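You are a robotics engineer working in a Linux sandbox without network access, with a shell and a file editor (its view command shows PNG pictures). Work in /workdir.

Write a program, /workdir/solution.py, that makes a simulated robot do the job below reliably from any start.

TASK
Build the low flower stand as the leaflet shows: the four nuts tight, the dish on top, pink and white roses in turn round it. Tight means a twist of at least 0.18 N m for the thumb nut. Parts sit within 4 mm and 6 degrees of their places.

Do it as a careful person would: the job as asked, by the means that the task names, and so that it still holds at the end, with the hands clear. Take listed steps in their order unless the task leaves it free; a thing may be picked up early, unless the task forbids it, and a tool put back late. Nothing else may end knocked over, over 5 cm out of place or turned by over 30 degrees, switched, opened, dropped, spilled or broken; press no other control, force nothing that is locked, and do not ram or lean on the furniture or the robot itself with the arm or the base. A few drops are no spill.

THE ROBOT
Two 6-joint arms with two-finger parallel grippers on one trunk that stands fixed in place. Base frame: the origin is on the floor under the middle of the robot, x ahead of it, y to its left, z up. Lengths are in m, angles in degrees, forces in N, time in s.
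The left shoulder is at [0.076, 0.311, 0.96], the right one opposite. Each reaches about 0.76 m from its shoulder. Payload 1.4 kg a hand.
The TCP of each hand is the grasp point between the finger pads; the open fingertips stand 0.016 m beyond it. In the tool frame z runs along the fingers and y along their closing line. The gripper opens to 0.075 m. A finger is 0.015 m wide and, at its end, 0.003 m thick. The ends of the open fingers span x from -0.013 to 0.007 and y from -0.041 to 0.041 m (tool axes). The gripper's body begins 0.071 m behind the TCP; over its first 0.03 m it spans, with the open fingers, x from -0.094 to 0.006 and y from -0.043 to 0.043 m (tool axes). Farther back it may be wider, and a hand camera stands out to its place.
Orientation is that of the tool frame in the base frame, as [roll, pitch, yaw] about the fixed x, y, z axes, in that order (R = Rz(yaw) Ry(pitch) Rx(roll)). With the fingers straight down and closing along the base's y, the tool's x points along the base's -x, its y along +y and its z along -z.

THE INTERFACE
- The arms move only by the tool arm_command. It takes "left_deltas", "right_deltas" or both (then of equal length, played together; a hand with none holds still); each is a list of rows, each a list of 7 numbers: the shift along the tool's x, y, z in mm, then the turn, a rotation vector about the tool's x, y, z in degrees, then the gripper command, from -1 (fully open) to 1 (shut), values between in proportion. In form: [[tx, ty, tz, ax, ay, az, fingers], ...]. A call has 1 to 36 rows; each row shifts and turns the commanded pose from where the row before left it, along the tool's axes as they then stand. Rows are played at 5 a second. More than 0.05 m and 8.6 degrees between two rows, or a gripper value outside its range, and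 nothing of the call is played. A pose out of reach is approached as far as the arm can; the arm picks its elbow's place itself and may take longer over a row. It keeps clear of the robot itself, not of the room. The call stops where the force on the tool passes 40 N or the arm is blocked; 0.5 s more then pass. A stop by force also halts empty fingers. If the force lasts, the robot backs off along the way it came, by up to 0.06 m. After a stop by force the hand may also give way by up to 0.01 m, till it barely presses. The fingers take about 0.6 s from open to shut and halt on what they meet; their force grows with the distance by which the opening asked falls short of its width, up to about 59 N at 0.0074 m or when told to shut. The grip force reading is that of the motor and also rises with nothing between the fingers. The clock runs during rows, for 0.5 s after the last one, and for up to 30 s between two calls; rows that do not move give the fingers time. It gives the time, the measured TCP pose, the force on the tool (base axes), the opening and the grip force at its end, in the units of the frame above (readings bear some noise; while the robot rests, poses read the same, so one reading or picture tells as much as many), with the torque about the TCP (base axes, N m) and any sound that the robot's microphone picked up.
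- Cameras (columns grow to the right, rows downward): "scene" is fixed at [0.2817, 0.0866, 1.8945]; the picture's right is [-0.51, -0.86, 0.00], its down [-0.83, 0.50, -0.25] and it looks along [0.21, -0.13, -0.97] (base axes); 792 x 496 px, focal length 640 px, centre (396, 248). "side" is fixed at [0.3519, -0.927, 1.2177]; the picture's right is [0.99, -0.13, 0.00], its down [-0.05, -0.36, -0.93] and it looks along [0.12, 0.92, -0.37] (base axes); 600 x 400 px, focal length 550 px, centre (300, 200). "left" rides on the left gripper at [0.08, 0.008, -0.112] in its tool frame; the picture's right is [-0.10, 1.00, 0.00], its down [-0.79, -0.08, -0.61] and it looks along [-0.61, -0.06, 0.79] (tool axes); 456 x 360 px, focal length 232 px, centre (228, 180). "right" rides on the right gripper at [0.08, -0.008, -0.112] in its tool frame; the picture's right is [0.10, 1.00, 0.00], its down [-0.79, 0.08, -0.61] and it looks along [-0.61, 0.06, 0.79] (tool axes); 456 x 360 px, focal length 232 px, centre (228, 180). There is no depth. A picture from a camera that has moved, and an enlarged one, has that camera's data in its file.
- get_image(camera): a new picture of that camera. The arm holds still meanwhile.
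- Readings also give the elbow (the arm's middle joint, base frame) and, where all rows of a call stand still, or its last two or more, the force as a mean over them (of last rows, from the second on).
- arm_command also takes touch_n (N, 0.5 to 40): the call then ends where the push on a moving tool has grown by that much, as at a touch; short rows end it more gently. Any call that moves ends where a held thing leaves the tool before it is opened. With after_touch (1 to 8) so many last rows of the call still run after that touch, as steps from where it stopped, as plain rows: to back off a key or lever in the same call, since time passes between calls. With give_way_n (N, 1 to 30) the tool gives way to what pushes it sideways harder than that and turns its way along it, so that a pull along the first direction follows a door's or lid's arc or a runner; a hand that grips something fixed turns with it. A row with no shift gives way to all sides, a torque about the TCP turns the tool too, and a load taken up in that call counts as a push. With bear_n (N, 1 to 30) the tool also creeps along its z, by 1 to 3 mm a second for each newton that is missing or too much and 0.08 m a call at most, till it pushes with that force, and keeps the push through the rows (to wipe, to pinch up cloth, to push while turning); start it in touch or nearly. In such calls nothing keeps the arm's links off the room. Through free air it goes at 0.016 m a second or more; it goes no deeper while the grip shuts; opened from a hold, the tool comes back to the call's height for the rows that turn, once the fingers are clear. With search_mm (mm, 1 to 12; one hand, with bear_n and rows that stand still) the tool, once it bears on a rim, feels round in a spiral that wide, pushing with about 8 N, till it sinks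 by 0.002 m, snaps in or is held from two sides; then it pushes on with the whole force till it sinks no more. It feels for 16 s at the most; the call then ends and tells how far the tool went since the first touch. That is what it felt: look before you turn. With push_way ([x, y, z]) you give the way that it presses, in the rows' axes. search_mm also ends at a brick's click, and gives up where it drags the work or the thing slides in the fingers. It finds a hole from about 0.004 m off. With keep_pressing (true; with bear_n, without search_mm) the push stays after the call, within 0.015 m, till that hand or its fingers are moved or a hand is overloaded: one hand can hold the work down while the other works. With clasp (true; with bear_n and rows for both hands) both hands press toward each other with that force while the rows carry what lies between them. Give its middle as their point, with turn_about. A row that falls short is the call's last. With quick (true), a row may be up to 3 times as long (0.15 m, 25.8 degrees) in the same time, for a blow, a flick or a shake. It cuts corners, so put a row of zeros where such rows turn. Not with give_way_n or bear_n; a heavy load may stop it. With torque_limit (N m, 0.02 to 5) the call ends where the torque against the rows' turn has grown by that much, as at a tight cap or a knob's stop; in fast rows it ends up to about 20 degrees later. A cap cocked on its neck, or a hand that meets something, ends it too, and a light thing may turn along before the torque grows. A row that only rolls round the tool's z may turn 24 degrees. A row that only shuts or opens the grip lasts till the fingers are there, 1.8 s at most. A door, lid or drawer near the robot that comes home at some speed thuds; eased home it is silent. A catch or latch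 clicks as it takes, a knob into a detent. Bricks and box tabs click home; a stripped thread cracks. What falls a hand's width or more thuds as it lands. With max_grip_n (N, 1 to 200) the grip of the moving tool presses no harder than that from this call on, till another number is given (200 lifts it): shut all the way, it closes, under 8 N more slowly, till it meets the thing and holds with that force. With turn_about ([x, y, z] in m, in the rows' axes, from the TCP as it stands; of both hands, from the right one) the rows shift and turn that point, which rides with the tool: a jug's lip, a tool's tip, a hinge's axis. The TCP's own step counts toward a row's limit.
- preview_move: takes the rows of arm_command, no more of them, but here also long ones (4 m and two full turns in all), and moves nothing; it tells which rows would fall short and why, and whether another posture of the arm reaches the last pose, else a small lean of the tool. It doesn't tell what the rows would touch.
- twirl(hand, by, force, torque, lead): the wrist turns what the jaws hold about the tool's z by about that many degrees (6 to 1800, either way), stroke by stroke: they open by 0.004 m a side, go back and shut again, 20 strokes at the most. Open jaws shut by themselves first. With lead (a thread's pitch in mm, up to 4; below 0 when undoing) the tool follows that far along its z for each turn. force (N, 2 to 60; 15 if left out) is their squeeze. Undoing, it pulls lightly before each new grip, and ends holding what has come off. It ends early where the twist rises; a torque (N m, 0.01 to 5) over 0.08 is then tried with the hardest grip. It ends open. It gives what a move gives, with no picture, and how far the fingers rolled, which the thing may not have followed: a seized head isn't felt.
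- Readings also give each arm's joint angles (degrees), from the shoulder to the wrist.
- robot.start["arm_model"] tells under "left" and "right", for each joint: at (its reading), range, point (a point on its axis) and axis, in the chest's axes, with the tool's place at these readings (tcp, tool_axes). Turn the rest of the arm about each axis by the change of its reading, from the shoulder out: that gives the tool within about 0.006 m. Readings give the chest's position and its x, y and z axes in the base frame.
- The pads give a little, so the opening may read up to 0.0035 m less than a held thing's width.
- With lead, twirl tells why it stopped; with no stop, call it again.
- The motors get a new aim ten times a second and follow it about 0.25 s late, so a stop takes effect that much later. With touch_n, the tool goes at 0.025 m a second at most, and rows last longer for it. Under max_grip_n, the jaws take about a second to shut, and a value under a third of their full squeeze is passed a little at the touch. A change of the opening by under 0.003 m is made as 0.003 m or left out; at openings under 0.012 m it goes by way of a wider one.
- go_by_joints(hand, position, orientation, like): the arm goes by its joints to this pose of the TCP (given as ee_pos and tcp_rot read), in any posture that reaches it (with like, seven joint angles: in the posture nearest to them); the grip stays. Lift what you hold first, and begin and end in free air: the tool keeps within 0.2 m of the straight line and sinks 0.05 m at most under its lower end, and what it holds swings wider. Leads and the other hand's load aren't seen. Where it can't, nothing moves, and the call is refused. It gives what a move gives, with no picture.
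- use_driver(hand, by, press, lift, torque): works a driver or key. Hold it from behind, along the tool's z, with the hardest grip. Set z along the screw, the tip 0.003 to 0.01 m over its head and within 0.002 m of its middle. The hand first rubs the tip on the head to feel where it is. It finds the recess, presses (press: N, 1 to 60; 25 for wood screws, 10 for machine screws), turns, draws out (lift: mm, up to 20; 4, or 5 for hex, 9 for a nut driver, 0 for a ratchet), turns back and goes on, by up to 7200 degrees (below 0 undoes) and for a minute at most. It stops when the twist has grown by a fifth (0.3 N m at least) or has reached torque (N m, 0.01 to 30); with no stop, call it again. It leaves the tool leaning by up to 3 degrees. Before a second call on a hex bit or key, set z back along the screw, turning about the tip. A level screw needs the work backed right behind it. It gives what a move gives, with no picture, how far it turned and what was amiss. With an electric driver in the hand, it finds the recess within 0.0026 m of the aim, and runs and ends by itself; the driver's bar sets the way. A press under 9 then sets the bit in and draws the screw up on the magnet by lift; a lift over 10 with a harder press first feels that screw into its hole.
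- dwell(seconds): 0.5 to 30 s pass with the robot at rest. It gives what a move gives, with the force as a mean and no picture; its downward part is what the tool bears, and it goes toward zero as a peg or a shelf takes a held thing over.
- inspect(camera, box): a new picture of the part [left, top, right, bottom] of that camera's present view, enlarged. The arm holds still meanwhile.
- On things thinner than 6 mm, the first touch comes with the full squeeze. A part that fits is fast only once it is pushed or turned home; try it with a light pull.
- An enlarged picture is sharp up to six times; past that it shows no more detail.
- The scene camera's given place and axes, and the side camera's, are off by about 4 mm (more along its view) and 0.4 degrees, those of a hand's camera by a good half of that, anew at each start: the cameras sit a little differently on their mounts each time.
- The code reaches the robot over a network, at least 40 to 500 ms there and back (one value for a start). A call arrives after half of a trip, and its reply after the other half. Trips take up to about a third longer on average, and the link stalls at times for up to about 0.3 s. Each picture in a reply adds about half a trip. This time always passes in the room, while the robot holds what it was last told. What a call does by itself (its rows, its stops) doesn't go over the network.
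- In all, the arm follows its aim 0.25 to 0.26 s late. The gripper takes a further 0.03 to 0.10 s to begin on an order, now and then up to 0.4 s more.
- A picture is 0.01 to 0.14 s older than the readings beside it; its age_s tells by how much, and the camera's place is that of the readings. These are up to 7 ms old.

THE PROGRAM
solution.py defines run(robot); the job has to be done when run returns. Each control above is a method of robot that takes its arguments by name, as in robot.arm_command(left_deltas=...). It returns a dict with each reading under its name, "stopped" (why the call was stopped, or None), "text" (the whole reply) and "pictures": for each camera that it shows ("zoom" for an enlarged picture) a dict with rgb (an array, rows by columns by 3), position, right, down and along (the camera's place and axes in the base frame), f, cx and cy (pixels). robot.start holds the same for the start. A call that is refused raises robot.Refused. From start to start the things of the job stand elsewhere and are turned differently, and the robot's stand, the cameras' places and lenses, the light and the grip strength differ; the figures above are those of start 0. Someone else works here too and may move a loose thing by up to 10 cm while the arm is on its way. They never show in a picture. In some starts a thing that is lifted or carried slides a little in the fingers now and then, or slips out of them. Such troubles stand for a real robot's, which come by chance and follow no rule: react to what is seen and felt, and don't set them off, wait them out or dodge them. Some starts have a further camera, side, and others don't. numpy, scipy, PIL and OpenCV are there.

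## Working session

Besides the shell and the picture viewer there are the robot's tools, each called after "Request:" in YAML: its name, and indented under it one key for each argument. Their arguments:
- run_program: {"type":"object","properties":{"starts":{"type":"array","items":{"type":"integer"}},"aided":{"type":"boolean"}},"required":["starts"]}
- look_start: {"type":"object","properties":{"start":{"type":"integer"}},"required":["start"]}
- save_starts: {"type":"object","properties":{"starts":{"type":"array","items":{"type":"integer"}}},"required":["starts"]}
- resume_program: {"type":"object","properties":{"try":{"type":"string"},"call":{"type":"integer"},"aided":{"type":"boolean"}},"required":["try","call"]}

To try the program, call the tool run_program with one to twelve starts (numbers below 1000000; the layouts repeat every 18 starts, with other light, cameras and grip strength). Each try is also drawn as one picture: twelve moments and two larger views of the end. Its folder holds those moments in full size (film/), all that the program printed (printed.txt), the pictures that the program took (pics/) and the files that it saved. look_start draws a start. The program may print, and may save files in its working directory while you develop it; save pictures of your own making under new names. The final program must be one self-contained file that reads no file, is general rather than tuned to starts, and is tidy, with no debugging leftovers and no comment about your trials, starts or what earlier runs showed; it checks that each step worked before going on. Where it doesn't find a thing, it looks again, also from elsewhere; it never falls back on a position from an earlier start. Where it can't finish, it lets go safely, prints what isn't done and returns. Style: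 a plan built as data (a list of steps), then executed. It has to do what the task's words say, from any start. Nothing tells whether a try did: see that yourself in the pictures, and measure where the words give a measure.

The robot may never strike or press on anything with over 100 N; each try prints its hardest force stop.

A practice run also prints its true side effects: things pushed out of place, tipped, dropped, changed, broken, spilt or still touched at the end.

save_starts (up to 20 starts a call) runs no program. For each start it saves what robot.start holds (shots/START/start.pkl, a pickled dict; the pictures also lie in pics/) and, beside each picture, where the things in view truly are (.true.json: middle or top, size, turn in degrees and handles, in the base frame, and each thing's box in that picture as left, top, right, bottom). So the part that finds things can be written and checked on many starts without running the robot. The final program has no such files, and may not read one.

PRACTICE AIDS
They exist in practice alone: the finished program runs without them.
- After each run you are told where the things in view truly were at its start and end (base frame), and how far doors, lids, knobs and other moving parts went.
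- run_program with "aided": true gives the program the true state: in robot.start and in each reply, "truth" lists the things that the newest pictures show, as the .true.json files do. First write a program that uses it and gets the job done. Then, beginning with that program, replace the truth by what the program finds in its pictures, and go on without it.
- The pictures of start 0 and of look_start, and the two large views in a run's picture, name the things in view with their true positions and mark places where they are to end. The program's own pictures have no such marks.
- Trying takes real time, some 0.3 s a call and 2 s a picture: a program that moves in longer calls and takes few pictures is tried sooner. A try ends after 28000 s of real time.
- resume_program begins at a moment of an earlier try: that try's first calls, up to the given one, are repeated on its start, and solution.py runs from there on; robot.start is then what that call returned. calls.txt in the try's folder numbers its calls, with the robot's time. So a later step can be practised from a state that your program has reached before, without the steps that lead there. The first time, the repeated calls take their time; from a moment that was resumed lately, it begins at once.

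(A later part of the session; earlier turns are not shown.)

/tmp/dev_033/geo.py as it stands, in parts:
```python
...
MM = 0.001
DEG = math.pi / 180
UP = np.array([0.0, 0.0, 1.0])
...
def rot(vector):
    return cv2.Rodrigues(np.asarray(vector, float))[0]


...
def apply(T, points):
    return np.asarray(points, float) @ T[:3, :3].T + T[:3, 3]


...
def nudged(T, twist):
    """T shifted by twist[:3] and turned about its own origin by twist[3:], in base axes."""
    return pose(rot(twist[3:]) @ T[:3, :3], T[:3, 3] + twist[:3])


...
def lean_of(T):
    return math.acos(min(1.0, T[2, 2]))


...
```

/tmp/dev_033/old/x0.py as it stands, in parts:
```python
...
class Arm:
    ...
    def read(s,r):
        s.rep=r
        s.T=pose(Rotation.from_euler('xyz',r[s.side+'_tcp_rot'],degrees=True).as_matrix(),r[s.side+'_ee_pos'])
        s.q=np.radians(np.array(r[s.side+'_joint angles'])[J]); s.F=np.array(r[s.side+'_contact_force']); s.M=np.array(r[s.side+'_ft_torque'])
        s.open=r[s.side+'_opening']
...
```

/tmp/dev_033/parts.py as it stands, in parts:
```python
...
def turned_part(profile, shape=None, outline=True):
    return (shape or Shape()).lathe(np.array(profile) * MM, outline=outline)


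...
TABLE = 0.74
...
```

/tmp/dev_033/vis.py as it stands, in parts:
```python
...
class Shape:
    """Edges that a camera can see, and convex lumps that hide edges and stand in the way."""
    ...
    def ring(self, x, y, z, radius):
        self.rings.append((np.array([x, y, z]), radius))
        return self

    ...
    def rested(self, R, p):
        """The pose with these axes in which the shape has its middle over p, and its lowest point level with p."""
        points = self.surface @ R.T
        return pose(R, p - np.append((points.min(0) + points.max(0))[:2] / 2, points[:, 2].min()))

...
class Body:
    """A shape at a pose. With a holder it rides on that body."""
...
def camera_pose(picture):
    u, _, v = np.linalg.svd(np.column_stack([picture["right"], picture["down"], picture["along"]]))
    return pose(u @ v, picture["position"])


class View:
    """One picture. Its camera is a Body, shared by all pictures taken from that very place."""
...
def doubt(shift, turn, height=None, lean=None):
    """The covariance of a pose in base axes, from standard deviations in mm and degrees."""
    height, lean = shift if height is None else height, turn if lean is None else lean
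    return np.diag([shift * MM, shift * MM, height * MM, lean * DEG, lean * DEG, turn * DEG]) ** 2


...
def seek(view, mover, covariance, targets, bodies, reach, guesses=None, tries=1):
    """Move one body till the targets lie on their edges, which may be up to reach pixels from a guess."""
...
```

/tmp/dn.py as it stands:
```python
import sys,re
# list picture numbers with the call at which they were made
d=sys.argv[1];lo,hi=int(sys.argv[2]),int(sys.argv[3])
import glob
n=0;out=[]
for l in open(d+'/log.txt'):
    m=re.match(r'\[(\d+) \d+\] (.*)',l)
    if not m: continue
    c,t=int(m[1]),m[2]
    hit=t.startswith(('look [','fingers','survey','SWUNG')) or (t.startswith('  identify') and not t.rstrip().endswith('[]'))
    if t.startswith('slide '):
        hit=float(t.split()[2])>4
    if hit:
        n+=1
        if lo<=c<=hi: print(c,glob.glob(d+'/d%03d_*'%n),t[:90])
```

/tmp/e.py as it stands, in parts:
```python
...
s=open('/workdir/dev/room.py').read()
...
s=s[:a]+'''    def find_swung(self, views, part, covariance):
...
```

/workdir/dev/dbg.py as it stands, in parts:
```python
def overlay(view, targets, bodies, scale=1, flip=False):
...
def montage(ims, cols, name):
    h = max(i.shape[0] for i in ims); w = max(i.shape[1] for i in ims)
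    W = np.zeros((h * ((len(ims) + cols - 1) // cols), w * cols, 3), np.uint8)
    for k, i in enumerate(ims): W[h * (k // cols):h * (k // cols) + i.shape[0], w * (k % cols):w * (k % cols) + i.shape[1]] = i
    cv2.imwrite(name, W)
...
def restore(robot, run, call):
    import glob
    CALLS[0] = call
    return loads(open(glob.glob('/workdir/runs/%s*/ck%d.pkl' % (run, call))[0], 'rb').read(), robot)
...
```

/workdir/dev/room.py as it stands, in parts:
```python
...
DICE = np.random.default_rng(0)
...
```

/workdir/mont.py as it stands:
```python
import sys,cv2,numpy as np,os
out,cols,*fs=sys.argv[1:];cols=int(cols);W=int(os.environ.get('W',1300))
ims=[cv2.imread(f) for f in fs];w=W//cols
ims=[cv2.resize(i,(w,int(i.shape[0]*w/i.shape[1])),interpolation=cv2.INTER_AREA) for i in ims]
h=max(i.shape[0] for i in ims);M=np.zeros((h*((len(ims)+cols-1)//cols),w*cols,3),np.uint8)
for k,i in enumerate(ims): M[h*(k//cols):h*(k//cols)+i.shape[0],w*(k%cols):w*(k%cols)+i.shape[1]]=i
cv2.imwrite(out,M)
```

```bash
cd /tmp; cat oa/log.txt ob/log.txt > all.txt; grep -c '  hold' all.txt; grep -B8 'SWUNG\|EXC' all.txt | grep '>>\|SWUNG\|EXC' | awk '/>>/{l=$4" "$5} !/>>/{print l, $0}' | cut -c1-170; grep ' slide' all.txt | awk '{print $4,$5}' | tr '\n' ';'; echo; grep GRIPTALLY all.txt | awk '{gsub(/[\[\]\(\),]/," "); printf "%.2f/%d %.2f/%d %.2f/%d; ", $5/$4,$4,$7/($6+.01),$6,$9/($8+.01),$8}'
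```

```text
680
033_start53 149 [149 0] SWUNG post [0.65 0.83 0.54] [ 0.19 -1.16 -0.23  0.39 -0.07 -1.4 ]
033_start53 1015 [1015 0] SWUNG rose [0.56 0.71 0.63] [ 5.84 -2.66  0.85 -3.27 -7.08 -0.  ]
033_start55 725 [725 0] SWUNG nut [0.63 0.76 0.61] [ 0.21 -2.33  0.13 -1.12 -0.75 -0.03]
033_start54 100 [100 0] SWUNG post [0.65 0.85 0.64] [-0.03 -0.72  0.92  0.69 -0.37 -0.61]
033_start58 173 [173 0] SWUNG post [0.36 0.58 0.82] [11.93 -0.28 -3.66 -0.28  0.03  0.69]
033_start58 803 [803 0] SWUNG dish [0.37 0.7  0.7 ] [-4.69 -1.61  0.14 -2.1   3.85 -1.44]
033_start58 806 [806 0] SWUNG dish [0.32 0.62 0.47] [-5.47 -0.14  1.4  -2.59  3.51  1.23]
033_start58 819 [819 0] SWUNG dish [0.35 0.69 0.49] [-3.06  0.54  0.06 -1.62  2.15 -0.14]
033_start58 832 [832 0] SWUNG dish [0.43 0.61 0.48] [-2.26  2.08  0.65 -0.8   1.03  2.22]
033_start58 843 [843 0] SWUNG dish [0.45 0.81] [-0.87 -1.87  0.19 -1.56  0.95  4.04]
033_start62 54 [54 0] SWUNG post [0.57 0.86 0.59] [ 0.07 -0.81  1.57  0.62 -0.11 -0.38]
033_start62 141 [141 0] SWUNG post [0.54 0.5  0.7 ] [12.33  0.41 -2.27  0.87 -0.05 -2.33]
033_start62 154 [154 0] SWUNG post [0.52 0.67 0.52] [12.46 -0.59 -2.08  0.2  -0.16  0.72]
033_start62 157 [157 0] SWUNG post [0.54 0.71 0.56] [12.61 -2.27 -2.75  0.   -0.15  0.34]
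033_start62 162 [162 0] SWUNG post [0.52 0.8  0.58] [12.72 -1.38 -1.24 -0.52  0.07 -7.71]
033_start62 166 [166 0] SWUNG post [0.4  0.61 0.61] [ 12.12  -5.06 -10.49   0.36   0.06  -2.3 ]
033_start62 169 [169 0] SWUNG post [0.47 0.6  0.47] [ 11.57  -1.93 -10.25   0.23  -0.03   4.81]
033_start62 192 [192 0] SWUNG post [0.46 0.81 0.53] [12.01 -1.22 -2.9   0.06  0.07  0.04]
033_start62 205 [205 0] SWUNG post [0.43 0.9  0.42] [ 12.44  -3.02 -11.27   0.38  -0.07  -2.87]
033_start62 231 [231 0] SWUNG post [0.41 0.89 0.89] [ 12.21  -2.52 -11.16   0.34  -0.03  -1.83]
033_start62 234 [234 0] SWUNG post [0.4  0.89 0.89] [ 12.25  -2.1  -11.45   0.23  -0.06  -1.81]
033_start62 264 [264 0] SWUNG post [0.63 0.89 0.89] [11.99 -0.11 -6.33 -0.09 -0.02 -0.44]
033_start62 267 [267 0] SWUNG post [0.63 0.76 0.59] [12.23  0.12  1.5   0.13 -0.31 -1.32]
033_start62 272 [272 0] SWUNG post [0.45 0.76 0.47] [12.6   0.52 -7.89 -0.03 -0.56 -0.26]
033_start62 280 [280 0] SWUNG post [0.34 0.51 0.48] [ 9.08  2.01 -3.62 -0.38 -2.79 -0.41]
033_start63 139 [139 0] SWUNG post [0.61 0.8  0.61] [ 0.05 -1.07 -0.34  0.7  -0.08 -0.07]
033_start63 569 [569 0] SWUNG nut [0.63 0.76 0.52] [ 0.18 -3.71  0.74  0.47 -0.46  0.  ]
033_start53 50;2.0 2.0;033_start53 52;3.0 3.0;033_start53 104;0.0 0.0;033_start53 106;-0.5 -0.5;033_start53 145;0.5 0.5;033_start53 147;2.0 2.0;033_start53 155;5.0 5.0;033_start53 157;2.0 2.0;033_start53 203;-0.5 -0.5;033_start53 205;1.5 1.5;033_start53 213;2.0 2.0;033_start55 50;0.5 0.5;033_start55 52;2.5 2.5;033_start55 96;2.0 2.0;033_start55 98;3.0 3.0;033_start55 140;0.0 0.0;033_start55 142;2.0 2.0;033_start55 150;2.5 2.5;033_start55 189;1.0 1.0;033_start55 191;1.5 1.5;033_start55 201;2.5 2.5;033_start57 51;0.5 0.5;033_start57 53;2.0 2.0;033_start57 93;5.5 5.5;033_start57 95;1.5 1.5;033_start57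 97;3.0 3.0;033_start57 139;1.0 1.0;033_start57 141;2.0 2.0;033_start57 180;1.5 1.5;033_start57 182;3.5 3.5;033_start61 49;0.5 0.5;033_start61 51;-0.5 -0.5;033_start61 60;3.0 3.0;033_start61 100;4.0 4.0;033_start61 102;3.0 3.0;033_start61 143;1.5 1.5;033_start61 145;2.5 2.5;033_start61 183;3.5 3.5;033_start61 185;3.5 3.5;033_start61 193;4.5 4.5;033_start61 195;2.0 2.0;033_start54 51;0.0 0.0;033_start54 53;2.5 2.5;033_start54 96;2.5 2.5;033_start54 98;3.0 3.0;033_start54 143;2.0 2.0;033_start54 145;2.0 2.0;033_start54 187;2.0 2.0;033_start54 189;5.0 5.0;033_start54 191;2.0 2.0;033_start58 50;0.5 0.5;033_start58 52;1.5 1.5;033_start58 69;2.5 2.5;033_start58 115;-2.0 -2.0;033_start58 117;1.5 1.5;033_start58 130;0.5 0.5;033_start58 169;3.5 3.5;033_start58 171;3.0 3.0;033_start58 188;2.0 2.0;033_start58 230;-1.5 -1.5;033_start58 232;0.5 0.5;033_start62 50;1.0 1.0;033_start62 52;1.5 1.5;033_start62 95;1.5 1.5;033_start62 97;3.0 3.0;033_start62 137;2.0 2.0;033_start62 139;2.5 2.5;033_start62 160;-7.5 -7.5;033_start62 164;-7.5 -7.5;033_start62 186;23.5 23.5;033_start62 188;9.0 9.0;033_start62 190;-6.5 -6.5;033_start62 203;-5.0 -5.0;033_start62 225;24.0 24.0;033_start62 227;9.0 9.0;033_start62 229;-6.5 -6.5;033_start62 258;24.0 24.0;033_start62 260;8.5 8.5;033_start62 262;-7.5 -7.5;033_start62 270;-6.5 -6.5;033_start62 278;4.0 4.0;033_start62 285;1.5 1.5;033_start62 324;3.0 3.0;033_start62 326;3.0 3.0;033_start63 49;2.0 2.0;033_start63 51;4.0 4.0;033_start63 92;-1.0 -1.0;033_start63 94;0.5 0.5;033_start63 135;1.5 1.5;033_start63 137;2.0 2.0;033_start63 148;1.0 1.0;033_start63 188;-1.5 -1.5;033_start63 190;2.5 2.5;
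0.70/239 0.93/123 0.64/14; 0.54/269 0.80/91 0.55/29; 0.68/136 0.54/59 0.00/0; 0.63/134 0.57/56 0.00/0; 0.73/197 0.97/88 0.78/23; 0.68/174 0.97/68 0.78/23; 0.79/128 0.85/53 0.81/26; 0.76/140 0.98/65 0.58/26; 0.91/252 0.99/207 0.50/24; 0.89/206 0.98/165 0.40/25; 0.91/120 0.98/82 0.92/12; 0.89/107 0.92/72 1.00/6; 0.83/162 1.00/110 0.65/23; 0.87/161 1.00/109 0.62/24; 0.94/247 0.98/222 0.60/25; 0.94/240 0.98/218 0.55/22; 0.65/251 0.80/133 0.71/14; 0.56/279 0.61/98 0.52/29; 0.61/128 0.47/55 1.00/2; 0.66/126 0.57/53 0.00/0; 0.78/161 0.97/77 0.87/23; 0.75/136 0.95/61 0.87/23; 0.78/120 0.76/51 0.75/24; 0.88/119 0.96/54 0.76/25; 0.91/265 0.99/211 0.79/24; 0.94/208 0.97/166 0.76/25; 0.87/119 1.00/75 0.94/18; 0.81/123 1.00/74 0.47/15; 0.91/151 1.00/124 0.46/26; 0.92/145 0.99/119 0.58/26; 0.89/124 0.99/98 0.50/26; 0.87/133 0.97/106 0.48/27; 0.66/253 0.64/133 0.79/14; 0.50/297 0.35/104 0.55/29; 0.64/124 0.63/52 1.00/5; 0.58/118 0.73/51 0.00/0; 0.83/144 0.90/60 0.87/23; 0.81/120 0.98/52 0.78/23; 0.82/119 0.90/52 0.77/26; 0.75/134 0.98/63 0.48/25; 0.89/257 0.98/189 0.87/24; 0.88/226 0.96/161 0.81/26; 0.84/126 0.97/78 0.95/22; 0.84/116 1.00/71 0.73/15; 0.84/161 1.00/109 0.56/23; 0.85/164 1.00/111 0.52/25; 0.95/256 0.99/230 0.54/26; 0.91/227 0.95/205 0.55/22; 0.65/249 0.67/129 0.64/14; 0.55/295 0.36/103 0.61/31; 0.62/128 0.60/55 1.00/4; 0.67/122 0.71/52 0.00/0; 0.85/145 0.90/61 0.87/23; 0.82/130 0.83/58 0.78/23; 0.82/127 0.91/53 0.77/26; 0.78/137 1.00/63 0.58/26; 0.86/243 0.97/176 0.52/23; 0.85/222 0.96/157 0.50/24; 0.85/124 1.00/80 0.83/18; 0.83/119 1.00/74 0.50/14; 0.87/163 1.00/114 0.60/20; 0.82/156 0.99/106 0.42/19; 0.90/123 0.99/97 0.58/26; 0.88/130 0.99/104 0.46/26; 0.66/216 0.63/106 0.86/14; 0.56/224 0.79/47 0.58/31; 0.56/188 0.51/69 0.62/21; 0.65/216 0.90/91 0.52/25; 0.88/133 0.92/53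 0.78/23; 0.79/106 0.84/44 0.78/23; 0.79/122 0.94/62 0.75/24; 0.77/137 0.96/72 0.60/25; 0.92/157 0.99/128 0.62/24; 0.97/138 0.98/112 0.92/26; 0.96/211 0.98/179 0.96/24; 0.92/201 0.99/168 0.54/24; 0.95/149 0.98/123 0.83/23; 0.90/155 0.97/128 0.60/25; 0.90/140 1.00/115 0.44/25; 0.92/134 1.00/112 0.50/22; 0.56/193 0.93/86 0.69/16; 0.39/272 0.68/78 0.38/37; 0.57/236 0.43/84 1.00/3; 0.53/334 0.54/78 0.37/24; 0.70/132 0.70/57 0.99/1; 0.63/135 0.73/56 0.00/0; 0.83/174 0.85/80 0.83/23; 0.80/151 0.85/69 0.87/23; 0.77/128 1.00/63 0.63/27; 0.78/132 0.92/66 0.62/26; 0.81/160 0.98/102 0.54/26; 0.83/156 1.00/101 0.52/25; 0.84/143 1.00/89 0.75/24; 0.75/138 0.99/79 0.60/25; 0.89/141 1.00/115 0.44/25; 0.89/131 0.99/105 0.50/26; 0.95/250 0.99/225 0.60/25; 0.94/245 0.99/222 0.43/23; 0.62/254 0.45/119 0.76/17; 0.59/298 0.78/103 0.45/29; 0.65/120 0.62/52 1.00/3; 0.70/118 0.65/51 0.00/0; 0.85/142 0.95/59 0.87/23; 0.79/122 0.89/54 0.70/23; 0.81/122 0.87/52 0.83/24; 0.85/111 1.00/47 0.76/25; 0.87/227 1.00/153 0.87/24; 0.88/228 1.00/151 0.88/25; 0.89/159 0.97/129 0.58/24; 0.89/131 1.00/106 0.44/25; 0.87/127 0.96/95 0.56/23; 0.94/107 1.00/83 0.78/23; 0.89/122 0.99/96 0.50/26; 0.90/127 0.99/103 0.50/24; 0.68/232 1.00/113 0.64/14; 0.50/265 0.70/82 0.41/32; 0.54/173 0.07/57 0.99/1; 0.57/188 0.95/61 0.00/0; 0.83/250 0.99/145 0.91/23; 0.81/234 0.98/133 0.79/24; 0.82/123 0.94/63 0.96/24; 0.72/138 0.96/72 0.54/26; 0.93/161 0.99/132 0.62/24; 0.98/142 1.00/118 0.87/24; 0.94/163 0.97/119 1.00/13; 0.90/153 0.96/114 1.00/7; 0.96/233 1.00/198 0.78/23; 0.95/202 0.99/174 0.64/25; 0.91/137 0.99/111 0.58/26; 0.91/136 0.99/112 0.54/24; 
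```

```bash
cd /workdir; grep -c . runs/0[23]*/printed.txt | wc -l; grep 'slipped' runs/*/printed.txt | sort | uniq -c; echo; grep -l 'DONE the dish' runs/*/log.txt | wc -l; grep -h 'SEARCH' runs/03[0-3]*/log.txt | cut -c1-150 | head -40
```

```text
74
      1 runs/026_start23/printed.txt:Trying again: the dish has slipped out of the fingers
      1 runs/029_start45/printed.txt:Trouble: the post has slipped out of the fingers
      1 runs/029_start46/printed.txt:Trouble: the post has slipped out of the fingers
      1 runs/030_start45/printed.txt:Trouble: the nut has slipped out of the fingers
      2 runs/030_start46/printed.txt:Trouble: the nut has slipped out of the fingers
      1 runs/030_start47/printed.txt:Trouble: the nut has slipped out of the fingers
      3 runs/033_start57/printed.txt:Trouble: the nut has slipped out of the fingers
      1 runs/033_start59/printed.txt:Trouble: the post has slipped out of the fingers
      1 runs/033_start60/printed.txt:Trouble: the dish has slipped out of the fingers

26
[897 1919] SEARCH rose scene [0.44 0.34 0.34 0.48 0.39 0.31] (array([0.46, 0.06, 0.98]), 72)
[908 1925] SEARCH rose scene [0.39 0.29 0.35 0.37 0.37 0.32] (array([ 0.61, -0.02,  1.01]), 73)
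[919 1932] SEARCH rose scene [0.41 0.33 0.39 0.38 0.4  0.3 ] (array([ 0.61, -0.02,  1.01]), 71)
[930 1938] SEARCH rose scene [0.41 0.33 0.38 0.44 0.39 0.34] (array([0.46, 0.06, 0.98]), 72)
[941 1945] SEARCH rose scene [0.42 0.31 0.36 0.42 0.37 0.3 ] (array([0.59, 0.02, 1.06]), 178)
[349 597] SEARCH nut scene [0.   0.43 0.   0.44 0.37 0.66] (array([0.47, 0.21, 0.74]), 0)
[374 637] SEARCH nut scene [0.67 0.   0.63 0.37 0.32] (array([0.55, 0.28, 0.75]), 86)
[304 500] SEARCH nut scene [0.38 0.5  0.49 0.22 0.22 0.22] (array([0.46, 0.06, 0.93]), 97)
[309 514] SEARCH nut right [0.8] (array([0.4 , 0.26, 0.74]), 0)
[333 553] SEARCH nut scene [0.68 0.42] (array([0.4 , 0.26, 0.74]), 0)
[271 520] SEARCH nut scene [0.49 0.38 0.21 0.38 0.43 0.45] (array([0.47, 0.08, 0.93]), 98)
[287 551] SEARCH nut scene [] None
[305 580] SEARCH nut scene [] None
[321 607] SEARCH nut scene [] None
[349 654] SEARCH nut scene [0.78 0.   0.36 0.48 0.   0.  ] (array([0.46, 0.35, 0.75]), 86)
[356 654] SEARCH nut scene [0.61 0.   0.43 0.4  0.   0.  ] (array([0.47, 0.35, 0.78]), 86)
[428 884] SEARCH nut scene [0.39 0.41 0.39 0.38 0.38 0.47] (array([0.46, 0.07, 0.93]), 94)
[441 907] SEARCH nut scene [] None
[454 927] SEARCH nut scene [] None
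[467 946] SEARCH nut scene [] None
[480 965] SEARCH nut scene [] None
[491 985] SEARCH nut scene [] None
[415 772] SEARCH nut scene [0. 0. 0. 0. 0. 0.] None
[429 796] SEARCH nut scene [] None
[622 1361] SEARCH nut scene [0.   0.17 0.   0.37 0.   0.  ] (array([0.44, 0.07, 0.93]), 87)
[634 1382] SEARCH nut scene [] None
[646 1401] SEARCH nut scene [] None
[658 1419] SEARCH nut scene [] None
[670 1438] SEARCH nut scene [] None
[682 1456] SEARCH nut scene [] None
[951 0] SEARCH rose scene [0.   0.36 0.29 0.26 0.23 0.3  0.45] (array([ 0.49, -0.08,  0.92]), 63)
[957 0] SEARCH rose scene [0.   0.35 0.33 0.29 0.45 0.43 0.22] (array([0.46, 0.06, 0.98]), 72)
[968 1961] SEARCH rose scene [0.   0.25 0.25 0.26 0.29 0.27 0.47] (array([ 0.49, -0.08,  0.92]), 64)
[974 1961] SEARCH rose scene [0.   0.23 0.3  0.28 0.45 0.46 0.28] (array([ 0.47, -0.05,  1.03]), 179)
[985 1973] SEARCH rose scene [0.   0.26 0.29 0.25 0.28 0.29 0.43] (array([ 0.49, -0.08,  0.92]), 64)
[991 1973] SEARCH rose scene [0.   0.35 0.32 0.27 0.4  0.34 0.28] (array([0.46, 0.06, 0.98]), 72)
[1002 1984] SEARCH rose scene [0.   0.22 0.3  0.25 0.29 0.3  0.45] (array([ 0.49, -0.08,  0.92]), 65)
[1008 1984] SEARCH rose scene [0.   0.22 0.3  0.3  0.45 0.44 0.25] (array([0.46, 0.06, 0.98]), 72)
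[1019 1996] SEARCH rose scene [0.   0.25 0.24 0.29 0.29 0.3  0.34] (array([ 0.47, -0.05,  0.92]), 75)
[1025 1996] SEARCH rose scene [0.   0.23 0.33 0.3  0.45 0.39 0.22] (array([0.46, 0.06, 0.98]), 72)
```

```bash
cd /workdir; sed -n '/^\[69[5-9] \|^\[7[01][0-9] /p' runs/033_start60/log.txt | cut -c1-200 | head -60; ls runs/033_start60/pics | sed -n '1,1000p' | awk 'NR%40==0' | head -20; ls runs/033_start60/film
```

```text
[695 1511] lock left 375 301 [-0.78 -0.93 -1.57 -0.01 -0.02  0.06]
[695 1511]   stand 219 166 [-0.17  0.05  0.07  0.19 -0.12 -0.06]
[695 1511] lock right 434 323 [ 0.32  1.29 -1.45  0.28  0.13  0.03]
[695 1511]   stand 334 274 [ 0.   -0.13  0.25 -0.07 -0.02  0.01]
[695 1511] look [('nut', [(51, 40), (46, 45)], array([-0.08,  0.21, -0.39, -0.7 ,  0.34,  0.  ]))]
[695 1511] height [-0.08  0.21 -0.39 -0.7   0.33] 97 85
[695 1511] DONE nut 4 221
[695 1511] CHECKPOINT the dish
[696 1513] route left 0 0 [30. 30.]
[699 1522] route right 0 0 [30. 30.]
[701 1529] fetch dish right 1.08 [ 0.66 -0.23  0.74] 50
[703 1531] route right 0 0 [30.   29.23]
[705 1538] lock right 218 175 [-0.79 -0.47  0.42  0.25 -0.04 -0.07]
[705 1538]   stand 0 0 [0. 0. 0. 0. 0. 0.]
[705 1538] look [('dish', [(218, 174)], array([ 0.61,  0.42, -0.  , -0.  ,  0.  ,  0.13]))]
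[707 1540] lock right 212 159 [ 0.1   0.42  0.4   0.11 -0.09  0.05]
[707 1540]   stand 0 0 [0. 0. 0. 0. 0. 0.]
[707 1540] look [('dish', [(212, 159)], array([-0.07, -0.36, -0.  , -0.  ,  0.  , -0.08]))]
[708 1542]    settle [-0.48  0.86  0.14  0.04 -0.15 -0.01]
[708 1542] settle miss [-0.48  0.86  0.14  0.04 -0.15 -0.01] [0. 0. 0. 0. 0. 0.]
[709 1543] shut 0.0397 26.0 [-0.58  2.38 -0.44 -0.11 -0.13  0.04]
[710 1545] lifted 0.0397 26.0
[711 1546] route right 0.12 0.04 [25.56 15.99]
[712 1549]   !! arm_command stopped in row 11 (right hand): the held thing left the tool; the commanded pose is now the measured one {'heard': 'thud'}
[712 1549] TROUBLE the dish has slipped out of the fingers 
[715 1553] route right 0 0 [13.48 30.  ]
[719 1559]   peak (271, 425) 45.3
041_zoom.png
1000_zoom.png
1033_zoom.png
1067_zoom.png
143_zoom.png
201_scene.png
252_scene.png
300_zoom.png
387_zoom.png
482_zoom.png
581_zoom.png
708_zoom.png
788_zoom.png
824_zoom.png
862_scene.png
896_right.png
930_left.png
964_right.png
998_left.png
00_0s.png
01_95s.png
02_197s.png
03_447s.png
04_724s.png
05_1050s.png
06_1298s.png
07_1560s.png
08_1724s.png
09_1887s.png
10_2052s.png
11_2139s.png
```

```bash
cd /workdir; ls runs/033_start60/pics | grep -v json | awk -F_ '$1>=700 && $1<=800' | tr '\n' ' '; python /tmp/dn.py runs/033_start60 712 740 | head -30
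```

```text
708_zoom.png 709_zoom.png 719_zoom.png 720_zoom.png 729_zoom.png 730_zoom.png 752_zoom.png 753_zoom.png 760_scene.png 764_zoom.png 766_zoom.png 777_scene.png 778_scene.png 779_zoom.png 780_zoom.png 781_zoom.png 782_zoom.png 785_left.png 786_left.png 787_zoom.png 788_zoom.png 789_zoom.png 794_right.png 795_right.png 796_zoom.png 797_zoom.png 720 ['runs/033_start60/d093_identify.jpg']   identify (271, 425) 0.0 [(0.21, 0), (0.19, 37), (0.17, 38), (0.16, 37), (0.15, 37)]
721 ['runs/033_start60/d094_identify.jpg']   identify (225, 457) 0.0 [(0.14, 0), (0.08, 41), (0.08, 42), (0.07, 38), (0.07, 38)]
722 ['runs/033_start60/d095_identify.jpg']   identify (349, 360) 0.0 [(0.06, 39), (0.04, 37), (0.04, 41)]
723 ['runs/033_start60/d096_identify.jpg']   identify (267, 427) 0.0 [(0.2, 0), (0.19, 38), (0.16, 39), (0.15, 38), (0.14, 39)]
726 ['runs/033_start60/d097_look.jpg'] look []
728 ['runs/033_start60/d098_identify.jpg']   identify (97, 165) 0.0 [(0.28, 0), (0.26, 37), (0.22, 37), (0.17, 39)]
729 ['runs/033_start60/d099_identify.jpg']   identify (166, 120) 0.035 [(0.31, 0), (0.29, 40), (0.27, 40), (0.26, 38), (0.25, 38)]
730 ['runs/033_start60/d100_identify.jpg']   identify (284, 93) 0.035 [(0.3, 0), (0.29, 42), (0.29, 38), (0.25, 39), (0.23, 37)]
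735 ['runs/033_start60/d101_look.jpg'] look []
737 ['runs/033_start60/d102_identify.jpg']   identify (176, 100) 0.039 [(0.32, 0), (0.24, 38), (0.23, 36), (0.21, 39), (0.21, 0)]
738 ['runs/033_start60/d103_identify.jpg']   identify (292, 125) 0.038 [(0.29, 38), (0.26, 39), (0.25, 40), (0.23, 39), (0.22, 37)]
```

View /workdir/runs/033_start60/film/11_2139s.png

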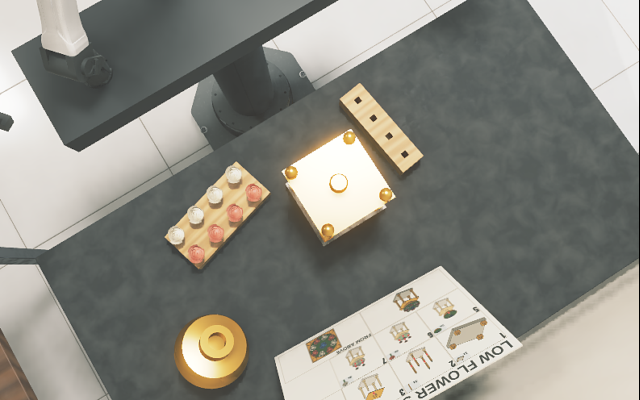

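```bash
cd /workdir; W=1500 python mont.py /tmp/m.png 3 runs/033_start60/pics/779_zoom.png runs/033_start60/pics/787_zoom.png runs/033_start60/pics/786_left.png runs/033_start60/pics/795_right.png runs/033_start60/pics/796_zoom.png runs/033_start60/pics/797_zoom.png; sed -n '/^\[71[5-9] \|^\[7[2-4][0-9] /p' runs/033_start60/log.txt | cut -c1-170 | grep -v 'lock\|stand' | head -40
```

```text
[715 1553] route right 0 0 [13.48 30.  ]
[719 1559]   peak (271, 425) 45.3
[720 1559]   identify (271, 425) 0.0 [(0.21, 0), (0.19, 37), (0.17, 38), (0.16, 37), (0.15, 37)]
[720 1559]   peak (225, 457) 15.5
[721 1559]   identify (225, 457) 0.0 [(0.14, 0), (0.08, 41), (0.08, 42), (0.07, 38), (0.07, 38)]
[721 1559] SEARCH dish scene [0.   0.21 0.14] (array([ 0.68, -0.4 ,  0.74]), 0)
[721 1559]   peak (349, 360) 44.5
[722 1559]   identify (349, 360) 0.0 [(0.06, 39), (0.04, 37), (0.04, 41)]
[722 1559]   peak (267, 427) 41.1
[723 1559]   identify (267, 427) 0.0 [(0.2, 0), (0.19, 38), (0.16, 39), (0.15, 38), (0.14, 39)]
[723 1559] SEARCH dish scene [0.   0.06 0.2 ] (array([ 0.68, -0.4 ,  0.74]), 0)
[723 1559] route left 0 0.04 [30. 30.]
[724 1565] route left 0 0.04 [30. 30.]
[726 1572] look []
[727 1572]   peak (97, 165) 12.6
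[728 1572]   identify (97, 165) 0.0 [(0.28, 0), (0.26, 37), (0.22, 37), (0.17, 39)]
[728 1572]   peak (166, 120) 8.8
[729 1572]   identify (166, 120) 0.035 [(0.31, 0), (0.29, 40), (0.27, 40), (0.26, 38), (0.25, 38)]
[729 1572]   peak (284, 93) 7.3
[730 1572]   identify (284, 93) 0.035 [(0.3, 0), (0.29, 42), (0.29, 38), (0.25, 39), (0.23, 37)]
[730 1572] SEARCH dish left [0.   0.28 0.31 0.3 ] (array([ 0.37, -0.  ,  0.78]), 0)
[731 1577] route left 0 0.04 [30. 30.]
[732 1584] route right 0 0 [30. 30.]
[733 1585] route right 0 0 [30. 30.]
[735 1592] look []
[736 1592]   peak (176, 100) 6.7
[737 1592]   identify (176, 100) 0.039 [(0.32, 0), (0.24, 38), (0.23, 36), (0.21, 39), (0.21, 0)]
[737 1592]   peak (292, 125) 5.9
[738 1592]   identify (292, 125) 0.038 [(0.29, 38), (0.26, 39), (0.25, 40), (0.23, 39), (0.22, 37)]
[738 1592] SEARCH dish right [0.   0.32 0.29] (array([ 0.34, -0.09,  0.78]), 0)
[739 1596] route right 0 0 [30. 30.]
[740 1603] route left 0 0 [30. 30.]
[741 1604] route left 0 0 [30. 30.]
[743 1611] look []
[744 1611]   peak (111, 196) 19.3
[745 1611]   identify (111, 196) 0.0 [(0.25, 36), (0.22, 35), (0.22, 37), (0.2, 40), (0.2, 38)]
[745 1611]   peak (65, 195) 7.1
[746 1611]   identify (65, 195) 0.0 [(0.24, 40), (0.23, 38), (0.22, 41), (0.22, 39), (0.22, 0)]
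[746 1611]   peak (176, 102) 7.0
[747 1611]   identify (176, 102) 0.046 [(0.27, 0), (0.26, 35), (0.25, 39), (0.2, 36), (0.19, 39)]
```

View /tmp/m.png

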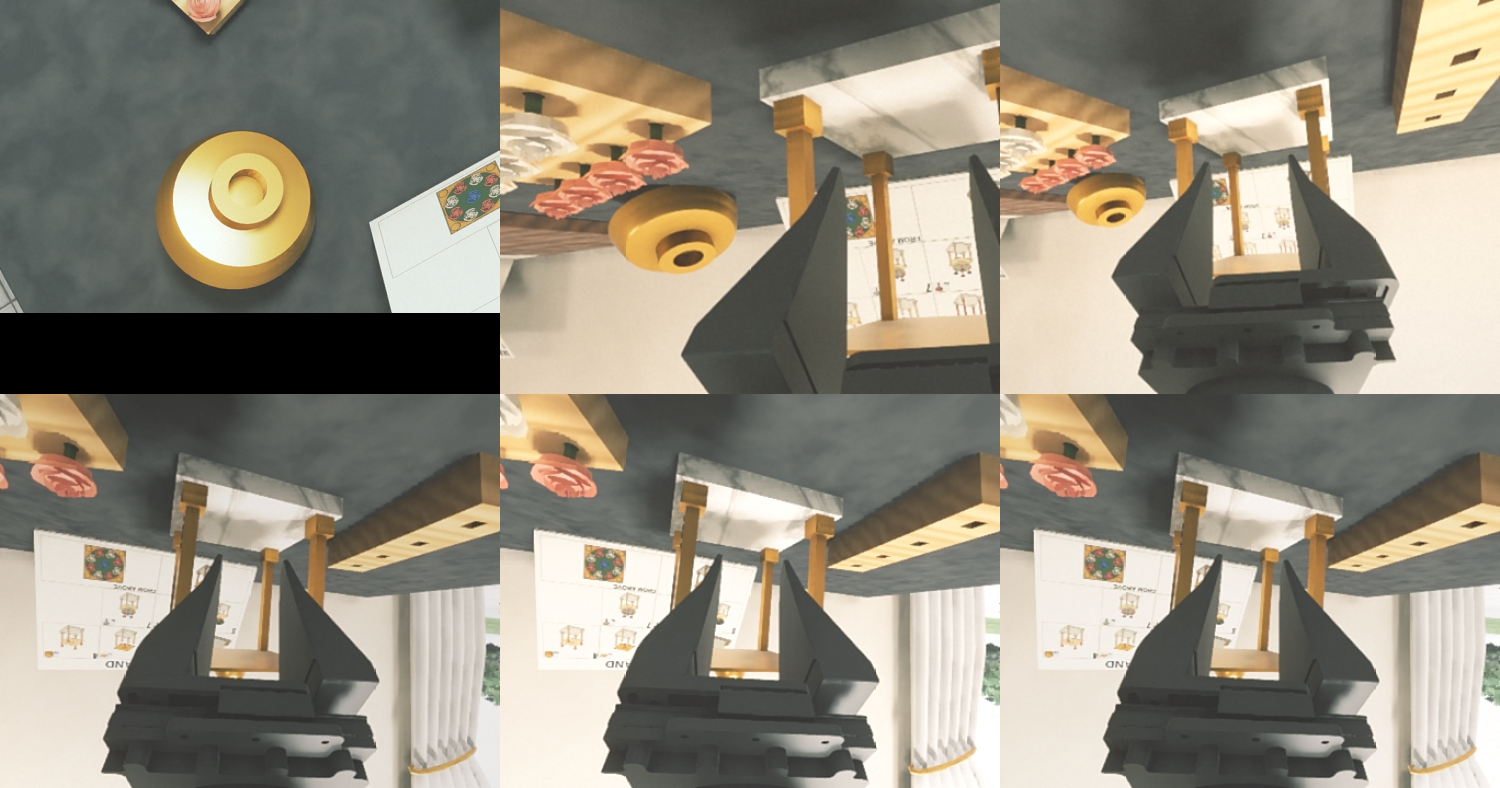

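```bash
cd /workdir; export OMP_NUM_THREADS=1; cat runs/033_start60/pics/779_zoom.json; echo; cat > /tmp/v1.py <<'EOF'
exec(open('/workdir/dev/off.py').read())
os.makedirs('/tmp/o3',exist_ok=True);os.chdir('/tmp/o3')
w=restore(None,'033_start60',1008);room=w.room
def pic(n):
    j=json.load(open('/workdir/runs/033_start60/pics/%s.json'%n));j['rgb']=cv2.imread('/workdir/runs/033_start60/pics/%s.png'%n)[:,:,::-1]
    return j
p=pic('779_zoom');print({k:v for k,v in p.items() if k!='rgb'})
EOF
python /tmp/v1.py
```

```text
{"position": [0.6535, -0.1133, 1.8726], "right": [0.5318, 0.8469, 0.0], "down": [0.8397, -0.5273, -0.13], "along": [-0.1101, 0.0691, -0.9915], "f": 1681.3, "cx": 737.6, "cy": -179.0, "age_s": 0.092}
{'position': [0.6535, -0.1133, 1.8726], 'right': [0.5318, 0.8469, 0.0], 'down': [0.8397, -0.5273, -0.13], 'along': [-0.1101, 0.0691, -0.9915], 'f': 1681.3, 'cx': 737.6, 'cy': -179.0, 'age_s': 0.092}
```

```bash
cd /workdir; export OMP_NUM_THREADS=1; cat >> /tmp/v1.py <<'EOF'
def mk(prof,rec=18.5,extra=()):
    shape=Shape()
    for profile in prof+[[(12,58),(12,80.7)],[(14.8,80.7),(17.8,88.5)]]: turned_part(profile,shape)
    turned_part([(17.8, 88.5), (20, 95), (10, 104)], shape, outline=False)
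    for radius, z in ((33.8, 0), (79.2, 58.7), (75.7, 58.7), (12, 58), (14.8, 80.7),(rec,0))+tuple(extra): shape.ring(0,0,z*MM,radius*MM)
    return shape
sh=mk([[(33.8,0),(33.8,21)],[(62,22),(68.7,28),(79.1,58)]],extra=((62,22),(68.7,28),(33.8,21)))
v=View(p,room.scene);d=Body('dish',sh,np.eye(4))
best=(0,)
for b in range(0,360,15):
    d.T=sh.rested(rot(UP*b*DEG)@rot((0,146*DEG,0)),np.array([.68,-.39,TABLE]))
    s,f=seek(v,d,doubt(30,8,3,6),[d],[d],60)
    if f/(s+4)>best[0]: best=(f/(s+4),d.T,b,s,f)
d.T=best[1];print(best,lean_of(d.T)/DEG,apply(d.T,sh.surface)[:,2].min())
ims=[overlay(v,[d],[d],3)[500:1400,600:1600]]
pickle.dump(d.T,open('dT.pkl','wb'))
p2=pic('787_zoom');cam=Body('c',None,camera_pose(p2));v2=View(p2,cam)
print(seek(v2,cam,doubt(8,3),[d],[d],100,[cam.T]+[nudged(cam.T,t) for t in DICE.multivariate_normal(np.zeros(6),doubt(8,3),40)],5))
ims.append(cv2.resize(overlay(v2,[d],[d],5)[750:1350,400:1200],None,fx=1.25,fy=1.25))
montage(ims,2,'/tmp/m.png')
EOF
python /tmp/v1.py
```

```text
{'position': [0.6535, -0.1133, 1.8726], 'right': [0.5318, 0.8469, 0.0], 'down': [0.8397, -0.5273, -0.13], 'along': [-0.1101, 0.0691, -0.9915], 'f': 1681.3, 'cx': 737.6, 'cy': -179.0, 'age_s': 0.092}
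(0.4612546125461255, array([[-0.45,  0.86,  0.24,  0.67],
       [ 0.72,  0.51, -0.48, -0.37],
       [-0.54, -0.04, -0.84,  0.83],
       [ 0.  ,  0.  ,  0.  ,  1.  ]]), 300, 267, 125) 147.53187489243507 0.7393566113060331
(154, 105)
```

View /tmp/m.png

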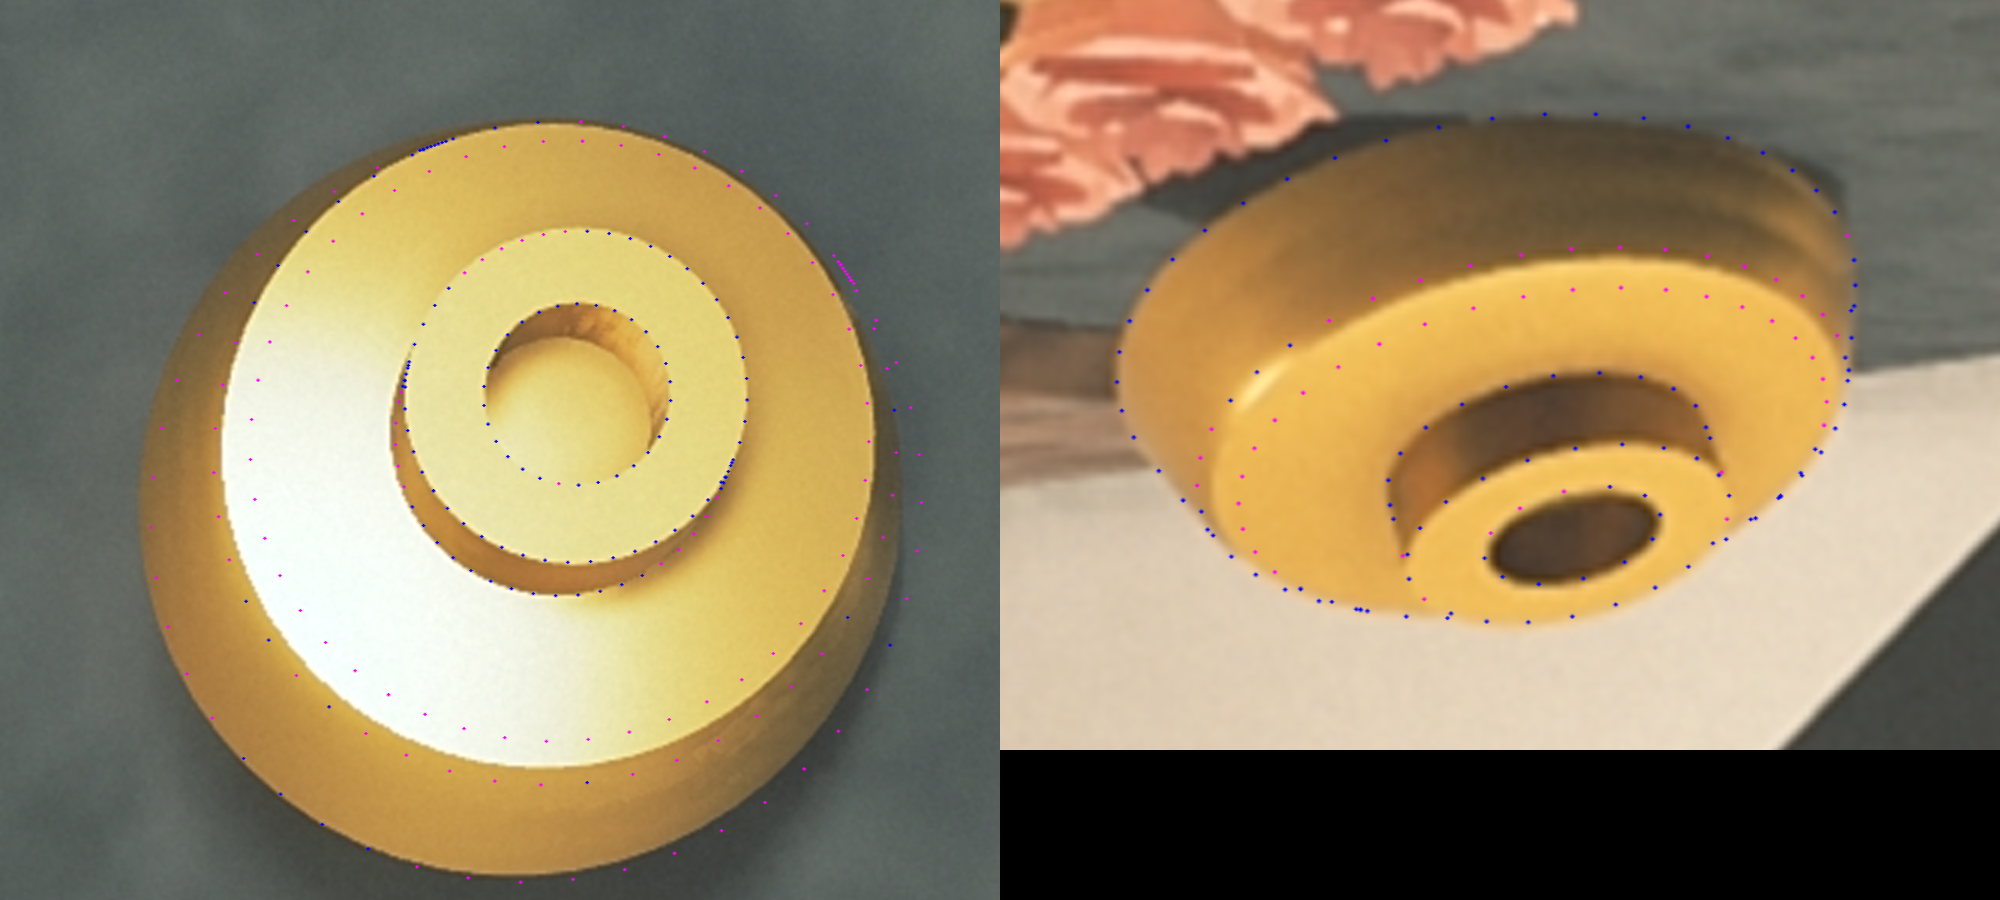

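```bash
cd /workdir; export OMP_NUM_THREADS=1; cat >> /tmp/v1.py <<'EOF'
T0,C0=d.T,cam.T;res=[]
for rs in (65,66,67,68):
  for zs in (20,22,24,26,28):
    for zf in (18,20,22):
      sh=mk([[(33.8,0),(33.8,zf)],[(rs,zs),(79.1,58)]],extra=((rs,zs),(33.8,zf)))
      d.shape=sh;d.T=T0;cam.T=C0
      s,f=seek(v,d,doubt(30,8,3,6),[d],[d],10,[T0]+[nudged(T0,t) for t in DICE.multivariate_normal(np.zeros(6),doubt(1,3),6)],3)
      s2,f2=seek(v2,cam,doubt(8,3),[d],[d],60)
      res.append((round(f/s+f2/s2,2),round(f/s,2),round(f2/s2,2),rs,zs,zf,round(lean_of(d.T)/DEG,1)))
for r in sorted(res)[::-1][:10]: print(r)
EOF
python /tmp/v1.py | tail -10
```

```text
(1.84, 0.92, 0.92, 66, 26, 20, 147.2)
(1.8, 0.91, 0.89, 66, 26, 22, 147.2)
(1.8, 0.9, 0.9, 66, 28, 22, 147.4)
(1.73, 0.85, 0.88, 67, 26, 22, 146.1)
(1.72, 0.83, 0.88, 67, 28, 22, 146.9)
(1.71, 0.86, 0.85, 66, 26, 18, 147.2)
(1.7, 0.86, 0.85, 66, 28, 20, 147.6)
(1.66, 0.81, 0.85, 67, 28, 20, 147.1)
(1.63, 0.8, 0.83, 66, 28, 18, 147.6)
(1.61, 0.75, 0.86, 67, 28, 18, 147.1)
```

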